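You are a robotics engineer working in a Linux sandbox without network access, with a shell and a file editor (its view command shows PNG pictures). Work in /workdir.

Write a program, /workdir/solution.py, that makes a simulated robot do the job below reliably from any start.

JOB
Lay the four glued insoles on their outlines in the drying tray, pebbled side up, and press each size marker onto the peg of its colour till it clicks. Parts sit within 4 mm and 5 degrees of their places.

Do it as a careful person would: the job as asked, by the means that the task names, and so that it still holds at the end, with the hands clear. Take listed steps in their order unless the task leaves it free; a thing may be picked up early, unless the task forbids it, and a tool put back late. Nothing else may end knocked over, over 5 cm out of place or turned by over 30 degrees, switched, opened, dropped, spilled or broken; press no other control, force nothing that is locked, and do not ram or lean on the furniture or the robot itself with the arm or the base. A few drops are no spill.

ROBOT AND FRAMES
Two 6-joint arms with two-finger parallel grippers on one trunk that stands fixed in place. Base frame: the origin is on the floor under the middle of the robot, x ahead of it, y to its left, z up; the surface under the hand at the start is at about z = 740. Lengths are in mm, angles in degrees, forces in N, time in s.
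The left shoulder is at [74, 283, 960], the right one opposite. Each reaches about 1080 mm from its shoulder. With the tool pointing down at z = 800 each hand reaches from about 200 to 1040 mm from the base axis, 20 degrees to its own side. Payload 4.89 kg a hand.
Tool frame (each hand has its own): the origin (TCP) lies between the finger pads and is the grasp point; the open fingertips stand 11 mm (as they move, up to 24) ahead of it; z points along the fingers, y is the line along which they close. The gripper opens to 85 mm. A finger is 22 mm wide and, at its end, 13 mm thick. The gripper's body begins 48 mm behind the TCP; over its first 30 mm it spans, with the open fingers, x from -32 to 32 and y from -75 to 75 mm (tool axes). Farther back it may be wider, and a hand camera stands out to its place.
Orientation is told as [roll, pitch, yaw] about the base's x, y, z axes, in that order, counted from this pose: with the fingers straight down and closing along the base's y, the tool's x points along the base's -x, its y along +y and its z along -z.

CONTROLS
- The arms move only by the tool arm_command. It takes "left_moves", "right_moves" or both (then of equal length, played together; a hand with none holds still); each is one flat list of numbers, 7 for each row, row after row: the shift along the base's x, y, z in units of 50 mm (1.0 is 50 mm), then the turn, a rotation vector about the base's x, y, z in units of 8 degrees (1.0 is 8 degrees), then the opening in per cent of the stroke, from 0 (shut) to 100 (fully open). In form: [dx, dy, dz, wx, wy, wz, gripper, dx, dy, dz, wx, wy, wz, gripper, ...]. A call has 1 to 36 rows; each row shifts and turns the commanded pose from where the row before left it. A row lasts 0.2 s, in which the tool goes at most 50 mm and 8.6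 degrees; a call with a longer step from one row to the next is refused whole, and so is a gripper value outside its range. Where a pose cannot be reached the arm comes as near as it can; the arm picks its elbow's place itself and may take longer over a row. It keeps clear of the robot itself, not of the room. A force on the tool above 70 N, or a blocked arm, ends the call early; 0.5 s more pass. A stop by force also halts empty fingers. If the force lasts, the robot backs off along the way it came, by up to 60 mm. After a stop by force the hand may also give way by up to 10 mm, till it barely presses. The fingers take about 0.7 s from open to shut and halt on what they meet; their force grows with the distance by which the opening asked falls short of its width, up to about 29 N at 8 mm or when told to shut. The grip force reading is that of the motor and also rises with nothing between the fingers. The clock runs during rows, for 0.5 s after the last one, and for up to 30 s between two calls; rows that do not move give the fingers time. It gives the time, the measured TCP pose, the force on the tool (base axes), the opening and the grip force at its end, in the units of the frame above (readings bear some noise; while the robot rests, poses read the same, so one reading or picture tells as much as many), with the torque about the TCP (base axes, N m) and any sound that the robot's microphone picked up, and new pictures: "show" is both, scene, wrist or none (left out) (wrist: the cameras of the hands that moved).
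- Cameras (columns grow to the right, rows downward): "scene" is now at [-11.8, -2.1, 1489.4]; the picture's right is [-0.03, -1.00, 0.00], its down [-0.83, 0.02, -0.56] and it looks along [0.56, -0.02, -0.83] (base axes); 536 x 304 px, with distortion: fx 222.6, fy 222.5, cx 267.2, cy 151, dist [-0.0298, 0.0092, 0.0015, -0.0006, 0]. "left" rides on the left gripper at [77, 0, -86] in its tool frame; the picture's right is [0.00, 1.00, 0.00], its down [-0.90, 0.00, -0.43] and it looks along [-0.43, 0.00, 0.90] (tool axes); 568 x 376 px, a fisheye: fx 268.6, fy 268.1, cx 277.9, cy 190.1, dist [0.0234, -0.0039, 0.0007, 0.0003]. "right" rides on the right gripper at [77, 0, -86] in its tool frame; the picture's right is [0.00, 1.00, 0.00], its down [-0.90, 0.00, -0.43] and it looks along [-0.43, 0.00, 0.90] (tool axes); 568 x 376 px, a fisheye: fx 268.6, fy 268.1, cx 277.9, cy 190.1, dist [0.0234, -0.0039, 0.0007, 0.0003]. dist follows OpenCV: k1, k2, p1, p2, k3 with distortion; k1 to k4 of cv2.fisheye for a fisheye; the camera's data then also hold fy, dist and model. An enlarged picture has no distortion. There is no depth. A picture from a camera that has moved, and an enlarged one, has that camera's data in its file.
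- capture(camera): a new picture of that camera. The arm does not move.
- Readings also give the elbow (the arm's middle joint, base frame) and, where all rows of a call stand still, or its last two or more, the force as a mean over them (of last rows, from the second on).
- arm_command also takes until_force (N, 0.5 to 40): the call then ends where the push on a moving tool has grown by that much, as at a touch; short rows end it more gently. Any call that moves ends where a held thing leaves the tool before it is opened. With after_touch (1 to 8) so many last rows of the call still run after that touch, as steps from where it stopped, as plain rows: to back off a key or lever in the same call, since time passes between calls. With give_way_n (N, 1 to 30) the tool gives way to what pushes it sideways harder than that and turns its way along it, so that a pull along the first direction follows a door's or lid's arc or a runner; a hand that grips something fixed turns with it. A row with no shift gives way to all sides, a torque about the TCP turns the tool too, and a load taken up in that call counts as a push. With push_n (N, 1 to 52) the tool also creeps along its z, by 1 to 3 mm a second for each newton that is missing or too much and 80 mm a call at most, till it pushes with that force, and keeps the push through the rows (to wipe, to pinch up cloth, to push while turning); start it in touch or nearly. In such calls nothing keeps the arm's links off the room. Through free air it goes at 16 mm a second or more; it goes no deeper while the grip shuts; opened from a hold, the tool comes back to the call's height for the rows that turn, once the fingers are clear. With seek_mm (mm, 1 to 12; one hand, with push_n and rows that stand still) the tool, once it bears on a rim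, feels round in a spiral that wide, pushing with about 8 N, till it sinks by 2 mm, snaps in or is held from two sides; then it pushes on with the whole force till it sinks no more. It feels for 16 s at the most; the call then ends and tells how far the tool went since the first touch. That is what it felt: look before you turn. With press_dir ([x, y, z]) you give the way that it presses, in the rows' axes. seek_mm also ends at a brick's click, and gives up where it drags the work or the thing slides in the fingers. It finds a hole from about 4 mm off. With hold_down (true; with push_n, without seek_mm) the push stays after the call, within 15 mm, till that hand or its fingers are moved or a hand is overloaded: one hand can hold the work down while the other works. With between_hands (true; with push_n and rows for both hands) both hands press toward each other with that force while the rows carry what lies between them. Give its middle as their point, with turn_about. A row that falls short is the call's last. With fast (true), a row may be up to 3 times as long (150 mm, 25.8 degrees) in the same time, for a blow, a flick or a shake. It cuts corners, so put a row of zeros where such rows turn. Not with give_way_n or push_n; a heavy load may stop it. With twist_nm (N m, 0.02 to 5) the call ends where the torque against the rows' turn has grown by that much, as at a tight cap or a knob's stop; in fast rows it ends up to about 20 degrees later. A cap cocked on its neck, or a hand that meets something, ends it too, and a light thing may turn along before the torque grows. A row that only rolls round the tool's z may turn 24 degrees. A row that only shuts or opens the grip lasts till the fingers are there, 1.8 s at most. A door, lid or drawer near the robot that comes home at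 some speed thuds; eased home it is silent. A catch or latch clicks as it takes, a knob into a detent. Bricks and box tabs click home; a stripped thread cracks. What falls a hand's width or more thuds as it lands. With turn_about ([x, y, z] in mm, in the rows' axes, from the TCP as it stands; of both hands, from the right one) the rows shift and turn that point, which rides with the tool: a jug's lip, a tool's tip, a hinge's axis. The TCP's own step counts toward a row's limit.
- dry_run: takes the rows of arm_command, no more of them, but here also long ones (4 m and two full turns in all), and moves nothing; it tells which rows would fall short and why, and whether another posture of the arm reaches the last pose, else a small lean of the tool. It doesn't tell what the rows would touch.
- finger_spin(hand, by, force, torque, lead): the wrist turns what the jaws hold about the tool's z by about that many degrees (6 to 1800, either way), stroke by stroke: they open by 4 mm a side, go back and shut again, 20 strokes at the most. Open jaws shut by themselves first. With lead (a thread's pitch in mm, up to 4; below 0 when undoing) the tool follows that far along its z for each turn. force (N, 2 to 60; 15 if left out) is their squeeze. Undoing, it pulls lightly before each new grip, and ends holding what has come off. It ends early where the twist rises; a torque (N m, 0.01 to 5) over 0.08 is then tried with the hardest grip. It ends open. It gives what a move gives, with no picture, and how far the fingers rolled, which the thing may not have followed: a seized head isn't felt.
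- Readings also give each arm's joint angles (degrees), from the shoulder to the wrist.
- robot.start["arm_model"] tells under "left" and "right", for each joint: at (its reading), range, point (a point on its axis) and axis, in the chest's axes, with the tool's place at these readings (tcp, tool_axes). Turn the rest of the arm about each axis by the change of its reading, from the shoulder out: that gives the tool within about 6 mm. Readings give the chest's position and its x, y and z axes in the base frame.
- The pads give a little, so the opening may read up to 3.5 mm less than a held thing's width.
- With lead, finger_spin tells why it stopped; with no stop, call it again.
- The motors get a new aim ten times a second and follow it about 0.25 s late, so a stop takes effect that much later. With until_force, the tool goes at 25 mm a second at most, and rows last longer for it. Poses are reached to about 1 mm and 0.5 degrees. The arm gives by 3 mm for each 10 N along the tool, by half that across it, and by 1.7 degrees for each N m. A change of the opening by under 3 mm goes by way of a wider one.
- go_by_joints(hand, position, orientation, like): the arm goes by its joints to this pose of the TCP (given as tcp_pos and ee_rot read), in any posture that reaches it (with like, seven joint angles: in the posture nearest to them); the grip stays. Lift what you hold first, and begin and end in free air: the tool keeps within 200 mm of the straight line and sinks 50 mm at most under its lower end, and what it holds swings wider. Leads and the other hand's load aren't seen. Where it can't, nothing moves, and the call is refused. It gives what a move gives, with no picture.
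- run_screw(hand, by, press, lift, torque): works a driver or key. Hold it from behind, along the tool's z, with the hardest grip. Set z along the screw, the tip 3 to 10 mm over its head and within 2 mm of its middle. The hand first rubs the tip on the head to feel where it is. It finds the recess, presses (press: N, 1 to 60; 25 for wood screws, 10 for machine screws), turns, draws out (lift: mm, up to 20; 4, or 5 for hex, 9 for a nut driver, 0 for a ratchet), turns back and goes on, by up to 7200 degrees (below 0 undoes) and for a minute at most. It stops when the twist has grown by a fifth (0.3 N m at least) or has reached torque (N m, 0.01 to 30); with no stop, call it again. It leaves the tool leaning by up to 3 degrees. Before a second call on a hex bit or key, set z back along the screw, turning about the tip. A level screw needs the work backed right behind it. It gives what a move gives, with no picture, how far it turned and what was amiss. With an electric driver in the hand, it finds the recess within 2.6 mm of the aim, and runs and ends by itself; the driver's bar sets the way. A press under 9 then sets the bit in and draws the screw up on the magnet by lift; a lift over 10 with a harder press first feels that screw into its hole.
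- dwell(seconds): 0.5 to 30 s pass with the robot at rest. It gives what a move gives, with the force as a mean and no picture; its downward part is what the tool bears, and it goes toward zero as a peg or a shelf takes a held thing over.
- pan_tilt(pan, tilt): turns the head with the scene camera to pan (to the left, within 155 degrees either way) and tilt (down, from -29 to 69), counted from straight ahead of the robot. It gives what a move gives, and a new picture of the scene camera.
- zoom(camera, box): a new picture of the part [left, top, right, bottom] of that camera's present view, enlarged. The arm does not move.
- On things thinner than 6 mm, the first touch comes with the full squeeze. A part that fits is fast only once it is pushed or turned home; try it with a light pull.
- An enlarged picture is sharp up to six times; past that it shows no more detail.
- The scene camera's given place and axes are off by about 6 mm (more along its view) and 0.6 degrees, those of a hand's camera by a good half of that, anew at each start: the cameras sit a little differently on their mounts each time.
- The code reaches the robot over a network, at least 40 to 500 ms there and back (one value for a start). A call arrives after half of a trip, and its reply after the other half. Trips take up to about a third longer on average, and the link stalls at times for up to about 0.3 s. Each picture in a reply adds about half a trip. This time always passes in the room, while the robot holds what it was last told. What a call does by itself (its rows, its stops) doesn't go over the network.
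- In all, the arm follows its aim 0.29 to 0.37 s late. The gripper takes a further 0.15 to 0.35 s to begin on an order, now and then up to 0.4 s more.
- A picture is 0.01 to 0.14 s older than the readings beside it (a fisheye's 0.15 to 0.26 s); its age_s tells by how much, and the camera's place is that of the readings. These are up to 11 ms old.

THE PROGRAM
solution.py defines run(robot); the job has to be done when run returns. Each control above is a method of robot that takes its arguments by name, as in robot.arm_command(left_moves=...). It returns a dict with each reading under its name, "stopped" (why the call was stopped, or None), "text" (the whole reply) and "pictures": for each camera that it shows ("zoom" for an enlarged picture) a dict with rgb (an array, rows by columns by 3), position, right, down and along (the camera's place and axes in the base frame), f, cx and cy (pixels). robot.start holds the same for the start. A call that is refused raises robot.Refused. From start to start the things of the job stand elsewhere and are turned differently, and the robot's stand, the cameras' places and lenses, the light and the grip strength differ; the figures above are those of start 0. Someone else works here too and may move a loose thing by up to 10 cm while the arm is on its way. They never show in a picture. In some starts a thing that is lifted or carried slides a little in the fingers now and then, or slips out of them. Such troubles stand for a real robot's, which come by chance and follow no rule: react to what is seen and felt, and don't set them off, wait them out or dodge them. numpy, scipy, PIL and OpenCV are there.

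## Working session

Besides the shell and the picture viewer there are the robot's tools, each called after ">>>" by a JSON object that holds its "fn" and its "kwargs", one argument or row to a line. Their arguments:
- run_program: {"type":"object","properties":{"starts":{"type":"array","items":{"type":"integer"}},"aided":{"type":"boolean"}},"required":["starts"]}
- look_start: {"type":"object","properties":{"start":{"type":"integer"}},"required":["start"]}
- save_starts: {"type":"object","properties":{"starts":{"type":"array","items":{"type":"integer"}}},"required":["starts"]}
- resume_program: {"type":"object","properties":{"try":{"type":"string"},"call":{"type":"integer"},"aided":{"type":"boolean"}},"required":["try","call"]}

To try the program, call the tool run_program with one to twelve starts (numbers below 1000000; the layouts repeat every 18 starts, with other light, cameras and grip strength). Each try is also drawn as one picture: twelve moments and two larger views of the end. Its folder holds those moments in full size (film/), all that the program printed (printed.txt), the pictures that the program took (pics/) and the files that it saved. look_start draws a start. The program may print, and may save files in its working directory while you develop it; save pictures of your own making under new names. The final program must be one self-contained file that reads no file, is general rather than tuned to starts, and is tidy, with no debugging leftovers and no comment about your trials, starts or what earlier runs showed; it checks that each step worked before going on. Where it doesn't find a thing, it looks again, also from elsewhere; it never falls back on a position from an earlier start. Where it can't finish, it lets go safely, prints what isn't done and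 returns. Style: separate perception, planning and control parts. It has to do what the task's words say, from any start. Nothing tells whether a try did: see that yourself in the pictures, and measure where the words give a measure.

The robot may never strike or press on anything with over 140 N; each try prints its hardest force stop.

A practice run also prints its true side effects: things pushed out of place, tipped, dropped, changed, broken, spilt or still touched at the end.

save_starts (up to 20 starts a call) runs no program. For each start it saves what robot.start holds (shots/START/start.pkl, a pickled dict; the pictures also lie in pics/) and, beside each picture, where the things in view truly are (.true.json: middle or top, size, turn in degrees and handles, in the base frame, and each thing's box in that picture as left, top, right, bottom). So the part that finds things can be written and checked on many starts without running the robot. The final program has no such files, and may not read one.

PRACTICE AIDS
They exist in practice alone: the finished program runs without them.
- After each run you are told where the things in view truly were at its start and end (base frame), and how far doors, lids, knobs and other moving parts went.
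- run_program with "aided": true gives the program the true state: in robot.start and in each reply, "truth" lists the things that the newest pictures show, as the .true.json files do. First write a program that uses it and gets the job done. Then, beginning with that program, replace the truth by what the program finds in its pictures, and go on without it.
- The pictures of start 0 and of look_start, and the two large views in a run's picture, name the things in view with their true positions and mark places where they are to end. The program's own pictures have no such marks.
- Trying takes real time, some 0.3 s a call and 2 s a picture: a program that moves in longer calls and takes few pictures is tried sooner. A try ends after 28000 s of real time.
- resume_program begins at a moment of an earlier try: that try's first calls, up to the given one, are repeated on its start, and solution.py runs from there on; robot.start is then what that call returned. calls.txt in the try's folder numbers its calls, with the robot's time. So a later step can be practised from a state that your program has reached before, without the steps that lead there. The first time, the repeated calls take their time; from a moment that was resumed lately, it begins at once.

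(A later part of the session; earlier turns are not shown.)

```bash
cd /workdir/runs; for r in 014_start{1,3,4,11,15,16}; do echo == $r; grep -E "^\[[0-9|]*\]  lying|PRINT" $r/log.txt | head -40 | sed -E 's/ z\[.*//; s/ insole//; s/  lying//' | cut -c1-120 | head -24; done | head -120
```

```text
== 014_start1
[26|68] small right (585.2 -19.6 760.0 | -91.1 t0.0) 0.98 true[585.0, -20.0, 764.0] y-91.0 t0
[26|68] large left (581.2 82.7 760.0 | -88.5 t0.0) 0.93 true[581.0, 82.0, 764.0] y-88.0 t0
[47|107] small right (571.1 -245.8 753.0 | -90.1 t0.0) 0.99 true[571.0, -246.0, 757.0] y-90.0 t0
[53|116] small left (577.1 184.6 760.0 | -92.1 t0.0) 0.97 true[577.0, 184.0, 764.0] y-92.0 t0
[53|116] large left (581.1 83.0 760.0 | -88.5 t0.0) 0.98 true[581.0, 82.0, 764.0] y-88.0 t0
[53|116] large right (581.0 290.0 760.0 | -89.2 t0.0) 0.92 true[581.0, 290.0, 764.0] y-89.0 t0
[74|156] small left (570.5 -155.6 753.0 | -89.6 t0.0) 0.98 true[570.0, -156.0, 757.0] y-90.0 t0
[80|164] large left (581.2 82.7 760.0 | -88.6 t0.0) 0.9 true[581.0, 82.0, 764.0] y-89.0 t0
[101|205] large left (587.9 -350.0 753.0 | -90.0 t0.0) 0.94 true[588.0, -351.0, 757.0] y-90.0 t0
[107|216] large right (581.3 290.4 760.0 | -89.1 t0.0) 0.96 true[581.0, 290.0, 764.0] y-89.0 t0
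[129|263] large right (588.5 -449.4 753.0 | -90.0 t0.0) 0.96 true[588.0, -450.0, 757.0] y-90.0 t0
[261|544] small right (570.9 -245.5 753.0 | -90.0 t0.0) 0.98 true[571.0, -246.0, 757.0] y-90.0 t0
[267|551] small left (570.5 -155.8 753.0 | -89.7 t0.0) 0.98 true[570.0, -156.0, 757.0] y-90.0 t0
[273|560] large left (587.7 -350.0 753.0 | -90.1 t0.0) 0.95 true[588.0, -351.0, 757.0] y-90.0 t0
[279|569] large right (588.2 -449.0 753.0 | -89.8 t0.0) 0.96 true[588.0, -450.0, 757.0] y-90.0 t0
[288|584] PRINT Alls and markers are in their places.
[288|584] PRINT calls 288 real 702 sim 584.2 {'arm_command': [152, 444.6], 'pan_tilt': [1, 2.7], 'zoom': [24, 48.6], 'dr
== 014_start3
[26|63] small right (485.1 -70.3 760.0 | -90.9 t0.0) 0.97 true[485.0, -70.0, 764.0] y-91.0 t0
[26|63] large left (480.8 31.9 760.0 | -88.4 t0.0) 0.92 true[481.0, 32.0, 764.0] y-88.0 t0
[35|81] PRINT small right: a move was cut short: stopped in row 17 (right hand): the held thing left the tool; the comma
[49|106] small right (470.3 -235.2 763.3 | -82.4 t7.8) 0.96 true[470.0, -235.0, 768.0] y-82.0 t7
[70|139] small right (466.6 -288.9 753.0 | -90.5 t0.0) 0.97 true[466.0, -289.0, 757.0] y-91.0 t0
[76|146] small left (476.7 134.2 760.0 | -91.9 t0.0) 0.98 true[477.0, 134.0, 764.0] y-92.0 t0
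[76|146] large left (480.9 32.4 760.0 | -88.3 t0.0) 0.96 true[481.0, 32.0, 764.0] y-88.0 t0
[76|146] large right (480.3 239.6 760.0 | -88.9 t0.0) 0.85 true[481.0, 240.0, 764.0] y-89.0 t0
[97|180] small left (464.9 -198.8 753.0 | -90.4 t0.0) 0.98 true[465.0, -199.0, 757.0] y-90.0 t0
[103|186] large left (481.0 32.0 760.0 | -88.4 t0.0) 0.97 true[481.0, 32.0, 764.0] y-88.0 t0
[112|203] PRINT large left: a move was cut short: stopped in row 17 (right hand): the held thing left the tool; the comm
[130|238] large left (483.5 -95.0 761.6 | -88.6 t1.0) 0.9 true[484.0, -94.0, 764.0] y-89.0 t0
[151|272] large left (482.8 -393.3 753.0 | -90.0 t0.0) 0.94 true[483.0, -393.0, 757.0] y-90.0 t0
[157|281] large right (481.0 239.9 760.0 | -88.8 t0.0) 0.96 true[481.0, 240.0, 764.0] y-89.0 t0
[180|324] large right (481.6 -494.7 753.0 | -89.8 t0.0) 0.95 true[481.0, -494.0, 757.0] y-90.0 t0
[283|515] small right (466.0 -288.7 753.0 | -90.4 t0.0) 0.98 true[466.0, -289.0, 757.0] y-91.0 t0
[289|521] small left (464.5 -198.9 753.0 | -90.4 t0.0) 1.0 true[465.0, -199.0, 757.0] y-90.0 t0
[295|529] large left (482.4 -393.3 753.0 | -90.0 t0.0) 0.96 true[482.0, -393.0, 757.0] y-90.0 t0
[301|536] large right (481.1 -494.6 753.0 | -89.6 t0.0) 0.95 true[481.0, -495.0, 757.0] y-90.0 t0
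[310|550] PRINT Alls and markers are in their places.
[310|550] PRINT calls 310 real 719 sim 549.8 {'arm_command': [163, 436.5], 'pan_tilt': [3, 7.0], 'zoom': [22, 45.4], 'dr
== 014_start4
[27|71] small right (434.5 29.9 760.0 | -90.4 t0.0) 0.97 true[435.0, 30.0, 764.0] y-91.0 t0
[27|71] large left (429.5 132.0 760.0 | -88.0 t0.0) 0.86 true[431.0, 132.0, 764.0] y-88.0 t0
[48|109] small right (408.3 -199.6 753.0 | -89.9 t0.0) 0.92 true[409.0, -200.0, 757.0] y-90.0 t0
[54|118] small left (426.2 234.7 760.0 | -91.4 t0.0) 0.97 true[427.0, 234.0, 764.0] y-92.0 t0
[54|118] large left (431.1 133.0 760.0 | -87.9 t0.0) 0.95 true[431.0, 132.0, 764.0] y-88.0 t0
[62|134] PRINT small left: a move was cut short: stopped in row 9 (right hand): the held thing left the tool; the comman
[77|169] small left (423.5 235.6 760.0 | -91.1 t0.0) 0.91 true[424.0, 236.0, 764.0] y-92.0 t0
[77|169] large left (431.0 132.8 760.0 | -87.8 t0.0) 0.92 true[431.0, 132.0, 764.0] y-88.0 t0
[77|169] large right (429.4 339.7 760.0 | -88.5 t0.0) 0.88 true[431.0, 340.0, 764.0] y-89.0 t0
[86|191] PRINT small left: a move was cut short: stopped in row 25 (right hand): the held thing left the tool; the comma
[101|222] small left (407.2 -100.8 762.8 | -89.7 t15.4) 0.98 true[408.0, -102.0, 767.0] y-90.0 t16
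[122|259] small left (409.0 -109.8 753.0 | -89.3 t0.0) 0.89 true[409.0, -110.0, 757.0] y-90.0 t0
[128|266] large left (430.7 132.3 760.0 | -87.9 t0.0) 0.87 true[431.0, 132.0, 764.0] y-88.0 t0
[149|307] large left (423.4 -302.5 753.0 | -89.8 t0.0) 0.91 true[424.0, -303.0, 757.0] y-90.0 t0
[155|318] large right (430.5 340.1 760.0 | -88.4 t0.0) 0.88 true[431.0, 340.0, 764.0] y-89.0 t0
[177|365] large right (423.9 -403.5 753.0 | -89.7 t0.0) 0.91 true[424.0, -404.0, 757.0] y-90.0 t0
[285|635] PRINT red marker: the left camera could not be calibrated
[354|840] PRINT red marker: the left camera could not be calibrated
[423|1042] PRINT red marker: the left camera could not be calibrated
[492|1243] PRINT red marker: the left camera could not be calibrated
[561|1446] PRINT red marker: the left camera could not be calibrated
[630|1652] PRINT red marker: the left camera could not be calibrated
[699|1857] PRINT red marker: the left camera could not be calibrated
[768|2062] PRINT red marker: the left camera could not be calibrated
== 014_start11
[26|63] small right (535.4 80.0 760.0 | -91.0 t0.0) 0.98 true[535.0, 80.0, 764.0] y-91.0 t0
[26|63] large left (531.1 182.4 760.0 | -88.4 t0.0) 0.88 true[531.0, 182.0, 764.0] y-89.0 t0
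[47|96] small right (513.3 -146.9 753.0 | -90.0 t0.0) 0.98 true[513.0, -147.0, 757.0] y-90.0 t0
[53|104] small left (527.2 284.3 760.0 | -92.0 t0.0) 0.99 true[527.0, 284.0, 764.0] y-92.0 t0
[53|104] large left (531.3 182.4 760.0 | -88.4 t0.0) 0.9 true[531.0, 182.0, 764.0] y-88.0 t0
[53|104] large right (531.1 389.9 760.0 | -89.0 t0.0) 0.86 true[531.0, 390.0, 764.0] y-89.0 t0
[74|139] small left (513.4 -55.7 753.0 | -90.1 t0.0) 0.94 true[513.0, -56.0, 757.0] y-90.0 t0
[80|145] large left (531.3 182.5 760.0 | -88.5 t0.0) 0.9 true[531.0, 182.0, 764.0] y-88.0 t0
[101|182] large left (528.5 -249.4 753.0 | -89.8 t0.0) 0.91 true[528.0, -250.0, 757.0] y-90.0 t0
[107|190] large right (531.4 390.1 760.0 | -89.0 t0.0) 0.98 true[531.0, 390.0, 764.0] y-89.0 t0
[116|208] PRINT large right: a move was cut short: stopped in row 15 (right hand): the held thing left the tool; the com
[131|240] large right (534.5 301.2 760.0 | -88.5 t0.0) 0.96 true[534.0, 301.0, 764.0] y-88.0 t0
[153|280] large right (528.9 -351.0 753.0 | -89.7 t0.0) 0.97 true[528.0, -351.0, 757.0] y-90.0 t0
[324|614] PRINT red marker: the tray is not where it was
[426|825] small right (512.9 -146.7 753.0 | -90.0 t0.0) 0.98 true[512.0, -147.0, 757.0] y-90.0 t0
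[432|830] small left (512.9 -55.8 753.0 | -90.2 t0.0) 0.98 true[512.0, -56.0, 757.0] y-90.0 t0
[438|838] large left (527.9 -249.6 753.0 | -89.9 t0.0) 0.95 true[528.0, -250.0, 757.0] y-90.0 t0
[444|845] large right (528.6 -351.1 753.0 | -89.6 t0.0) 0.96 true[528.0, -351.0, 757.0] y-90.0 t0
[453|859] PRINT Alls and markers are in their places.
[453|859] PRINT calls 453 real 1154 sim 858.7 {'arm_command': [249, 788.8], 'pan_tilt': [3, 5.4], 'zoom': [41, 79.5], 'd
== 014_start15
[26|68] small right (601.9 -55.4 760.0 | -90.5 t0.0) 0.97 true[602.0, -55.0, 764.0] y-90.0 t0
[26|68] large left (596.7 46.8 760.0 | -87.9 t0.0) 0.95 true[596.0, 47.0, 764.0] y-88.0 t0
[49|124] small right (577.9 -408.0 753.0 | 89.9 t0.0) 0.97 true[578.0, -408.0, 757.0] y90.0 t0
[55|133] small left (591.4 148.9 760.0 | -91.5 t0.0) 0.97 true[591.0, 149.0, 764.0] y-91.0 t0
[55|133] large left (596.5 47.3 760.0 | -87.9 t0.0) 0.95 true[596.0, 47.0, 764.0] y-88.0 t0
[55|133] large right (594.2 254.5 760.0 | -88.4 t0.0) 0.89 true[594.0, 255.0, 764.0] y-88.0 t0
[78|189] small left (579.0 -495.6 753.0 | 90.3 t0.0) 0.96 true[578.0, -496.0, 757.0] y90.0 t0
[84|198] large left (596.9 46.8 760.0 | -88.0 t0.0) 0.96 true[596.0, 47.0, 764.0] y-88.0 t0
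[108|256] large left (562.2 -303.1 753.0 | 90.2 t0.0) 0.95 true[562.0, -303.0, 757.0] y90.0 t0
[114|265] large right (594.2 254.6 760.0 | -88.4 t0.0) 0.96 true[594.0, 255.0, 764.0] y-88.0 t0
[137|320] large right (561.5 -201.3 753.0 | 90.3 t0.0) 0.94 true[561.0, -201.0, 757.0] y90.0 t0
[214|479] small right (577.7 -408.0 753.0 | 89.9 t0.0) 0.98 true[577.0, -408.0, 757.0] y90.0 t0
[220|487] small left (578.5 -495.7 753.0 | 90.2 t0.0) 1.0 true[578.0, -496.0, 757.0] y90.0 t0
[226|494] large left (561.8 -303.3 753.0 | 90.2 t0.0) 0.99 true[562.0, -303.0, 757.0] y90.0 t0
[232|501] large right (561.2 -201.6 753.0 | 90.1 t0.0) 0.97 true[561.0, -201.0, 757.0] y90.0 t0
[241|518] PRINT Alls and markers are in their places.
[241|518] PRINT calls 241 real 632 sim 518.3 {'arm_command': [127, 409.4], 'pan_tilt': [1, 2.8], 'zoom': [15, 33.8], 'dr
== 014_start16
[26|67] small right (434.3 -70.3 760.0 | -91.1 t0.0) 0.98 true[435.0, -70.0, 764.0] y-91.0 t0
[26|67] large left (430.4 31.8 760.0 | -88.6 t0.0) 0.97 true[431.0, 32.0, 764.0] y-88.0 t0
[47|106] small right (430.7 -293.6 753.0 | -87.8 t0.0) 0.99 true[431.0, -293.0, 757.0] y-88.0 t0
[53|114] small left (426.3 134.0 760.0 | -92.2 t0.0) 0.97 true[427.0, 134.0, 764.0] y-92.0 t0
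[53|114] large left (430.2 32.3 760.0 | -88.5 t0.0) 0.97 true[431.0, 32.0, 764.0] y-88.0 t0
[53|114] large right (430.3 239.3 760.0 | -89.2 t0.0) 0.89 true[431.0, 240.0, 764.0] y-89.0 t0
[74|154] small left (425.8 -203.9 753.0 | -87.3 t0.0) 0.96 true[426.0, -204.0, 757.0] y-87.0 t0
[80|161] large left (430.7 32.0 760.0 | -88.6 t0.0) 0.92 true[431.0, 32.0, 764.0] y-88.0 t0
[101|202] large left (450.8 -396.2 753.0 | -87.1 t0.0) 0.96 true[451.0, -396.0, 757.0] y-87.0 t0
[107|212] large right (430.6 239.6 760.0 | -89.1 t0.0) 0.97 true[431.0, 240.0, 764.0] y-89.0 t0
[129|258] large right (456.7 -497.4 753.0 | -87.1 t0.0) 0.94 true[457.0, -497.0, 757.0] y-87.0 t0
[236|473] small right (430.3 -293.3 753.0 | -87.7 t0.0) 0.98 true[431.0, -293.0, 757.0] y-88.0 t0
[242|479] small left (425.5 -203.8 753.0 | -87.4 t0.0) 0.99 true[426.0, -203.0, 757.0] y-87.0 t0
[248|488] large left (450.3 -396.4 753.0 | -87.2 t0.0) 0.96 true[451.0, -396.0, 757.0] y-87.0 t0
[254|496] large right (456.1 -497.3 753.0 | -87.0 t0.0) 0.99 true[457.0, -497.0, 757.0] y-87.0 t0
```

```bash
cd /workdir/dev; ls; wc -l p*.py hooks.py ../solution.py; cat build.sh; cat hooks.py
```

```text
K.npy
a1.py
a2.py
a3.py
a4.py
a5.py
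a6.py
a7.py
bak1
bak2
base.py
build.sh
cal0.pkl
cam.py
dots.pkl
e1.py
e2.py
e3.py
e_now.py
ed.py
exp.py
fix0.pkl
hooks.py
lv.py
mosaic.png
outl.pkl
p0_head.py
p1_perception.py
p2_planning.py
p3_control.py
sol.py
t1.py
t_head.py
t_letter.py
t_mark.py
t_mask.py
t_perc.py
t_stack.py
t_tray.py
   252 p0_head.py
   604 p1_perception.py
   361 p2_planning.py
   680 p3_control.py
    73 hooks.py
  1901 ../solution.py
  3871 total
#!/bin/bash
cd /workdir/dev
python3 - "$@" <<'P'
import sys
parts=[open(f).read().strip('\n') for f in ('p0_head.py','p1_perception.py','p2_planning.py','p3_control.py')]
src='\n\n\n'.join(parts)+'\n'
open('sol.py','w').write(src)
open('../solution.py','w').write(src+''.join('\n\n'+open(f).read() for f in sys.argv[1:]))
P
python3 -m pyflakes sol.py 2>/dev/null; python3 -c "import sol"
# ---- development hooks ----
import pickle as _pk, time as _time, traceback as _tb
np.set_printoptions(precision=1, suppress=True, linewidth=220)
_LOG = open("log.txt", "w"); _STATE = dict(truth=None, n=0, t=0, views=[], job=None)
def _log(*a): print(f"[{_STATE['n']}|{_STATE['t']:.0f}]", *a, file=_LOG, flush=True)
def _pr(T): return "None" if T is None else "(%.1f %.1f %.1f | %.1f t%.1f)" % (*origin(T), heading(T), tilt(T))
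def _tool(T):
    l, y = lean_and_yaw(T); return "(%.1f %.1f %.1f | y%.1f l%.1f,%.1f)" % (*origin(T), y, *l[:2])
def _truth(name, near=None):
    t = _STATE["truth"] or []
    t = [x for x in t if x["name"] == ("size marker" if "marker" in name else name)]
    if near is not None: t = sorted(t, key=lambda x: norm(np.array(x["centre"]) - near))[:1]
    return " ".join("true%s y%s t%s z%s" % (x["centre"], x["yaw"], x["tilt"], x["foot_top_z"]) for x in t)
class _Proxy:
    def __init__(s, r): s._r = r; s.start = r.start; s.Refused = r.Refused
    def __getattr__(s, k):
        f = getattr(s._r, k)
        def g(**kw):
            t0 = _time.time(); r = f(**kw); c = _STATE.setdefault("time", {}).setdefault(k, [0, 0]); c[0] += 1; c[1] = round(c[1] + _time.time() - t0, 1); _STATE["n"] += 1; _STATE["t"] = r.get("t", _STATE["t"])
            if r.get("pictures") and "truth" in r: _STATE["truth"] = r["truth"]
            if r.get("heard"): _log("HEARD", r["heard"])
            if k == "dry_run" and "fall short" in r["text"]: _log("dry:", r["text"][:260].replace("\n", " "))
            if r.get("stopped") and "as much as was asked" not in r["stopped"]: _log("STOP", r["stopped"])
            if "seek_mm" in kw: _log("SEEK", r["text"].split("\n")[-3:])
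            return r
        return g
def _wrap(owner, name, after):
    f = owner[name] if isinstance(owner, dict) else getattr(owner, name)
    def g(*a, **k):
        r = f(*a, **k)
        try: after(r, *a, **k)
        except Exception: _log("hook error", _tb.format_exc())
        return r
    owner.__setitem__(name, g) if isinstance(owner, dict) else setattr(owner, name, g)
_G = globals()
def _vi(v): return getattr(v, "num", None)
def _keep(v, h=None, *a):
    v.num = _STATE["n"]
    _STATE["views"].append(dict(n=v.num, pic=v.picture, mount=inverse(v.stated) @ v.pose, cast=v.cast, tool=h and h.pose, opening=h and h.read("opening"), truth=_STATE["truth"], hand=h and h.name))
_wrap(Hand, "look", _keep); _wrap(Hand, "look_closely", _keep)
_wrap(Observer, "search", lambda r, o, v, a, p: (_keep(v) if not hasattr(v, "num") else None, _log("search", _vi(v), p.name, r and _pr(o.place.loose[p]))))
_wrap(Hand, "move", lambda r, h, g, *a, **k: _log("  move", h.name, _tool(g), "err", origin(h.pose) - origin(g), turn_between(g, h.pose)))
_wrap(Hand, "feel", lambda r, h, g, f: _log("  feel", _tool(g), "stopped" if r else "free", "at", origin(h.pose) - origin(g), "F", h.read("wrist_force"), "T", h.read("wrist_torque") * 100))
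_wrap(Hand, "set_opening", lambda r, h, o: _log("  grip", round(o, 1), h.read("opening"), h.read("grip_force")))
_wrap(_G, "find_tray", lambda r, v, laid, l: _log(" tray", _vi(v), r and (_pr(r[0]), len(r[1].dots), np.sort([agreement(v, tray_pattern(laid), r[0] @ frame(lifted(s) * 12)) for s in product((-1, 0, 1), repeat=2)])[:-3:-1] * 100)))
_wrap(_G, "find_board", lambda r, v, l: _log(" board", _vi(v), _pr(r)))
_wrap(_G, "find_tray_and_board", lambda r, v, *a: _log("furniture", r and [_pr(x) for x in r], v.cast * 100))
_wrap(_G, "solve_mount", lambda r, s, t: _log("mount", len(s), origin(r[0]), turn_between(frame(), r[0]) * 10, _pr(r[1]), round(r[2], 2), s[-1].view.cast * 100, _truth("drying tray")))
_wrap(_G, "find_insole", lambda r, v, i, *a: _log(" find", i.name, r and (_pr(r.pose), round(r.support, 2))))
_wrap(_G, "fit_insole", lambda r, vs, i, g, sl, *a: _vi(vs[0]) and _log("   fit", [_vi(v) for v in vs], sl, _pr(r.pose), round(r.support, 2)))
_wrap(_G, "lying_insole", lambda r, vs, i, *a: _log(" lying", i.name, _pr(r.pose), round(r.support, 2), _truth(i.name)))
_wrap(_G, "held_insole", lambda r, v, i, e: _log(" held", _pr(r.pose), round(r.support, 2), "expected", _pr(e), _truth(i.name)))
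_wrap(_G, "is_seated", lambda r, i, p, t: _log(" seated", r, _pr(inverse(i.seat(t)) @ p)))
_wrap(_G, "resolve_marker", lambda r, s, n: _log(" marker", [_vi(x.view) for x in s], _pr(r[0]), r[0][:3, 2], round(r[1], 2), [(float(round(x.facing(r[0]), 2)), int(x.shows_number(r[0]))) for x in s], _truth("marker", origin(n))))
_wrap(_G, "fit_marker", lambda r, s, g, sl: len(s) == 1 and _log(" marker again", _vi(s[0].view), _pr(r[0]), round(r[1], 2), _truth("marker", origin(g))))
def _mounted(r, v, m, t):
    seat = m.seat(t); s = MarkerSighting(v, m.colour, origin(seat))
    shape = np.vstack([MARKER_RIMS, lifted(circle(PEG_DISC_RADIUS), -17)])
    _log(" mounted", _vi(v), r, s.found and np.percentile(np.abs(s.misfit(seat, shape)), [50, 85, 100]), _pr(seat), _truth("marker", origin(seat)))
_wrap(_G, "shows_mounted", _mounted)
_wrap(_G, "held_marker", lambda r, s, t, e: _log(" in fingers", _vi(s.view), s.found and s.misfit(t @ e)[CLEAR_OF_FINGERS], r is not None and _pr(t @ r), "expected", _pr(t @ e), _truth("marker", origin(t @ e))))
_wrap(Job, "choose", lambda r, j, p, part: _log("PLAN", part.name, r[0].name, _tool(r[1].pick), "->", _tool(r[1].place), "w%.1f o%.1f" % (r[1].grasp.width, r[1].grasp.opening), r[1].to_seat))
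_print = print
def print(*a, **k):
    _print(*a, **k)
    if "file" not in k: _log("PRINT", *a)
_run = run
def run(robot):
    t0 = _time.time()
    try: _run(_Proxy(robot))
    finally:
        for v in _STATE["views"]: v["pic"] = dict(v["pic"], rgb=cv2.imencode(".png", v["pic"]["rgb"])[1])
        _pk.dump(_STATE["views"], open("views.pkl", "wb")); print("calls", _STATE["n"], "real", round(_time.time() - t0), "sim", _STATE["t"], _STATE["time"], "cpu", round(_time.process_time()))
```

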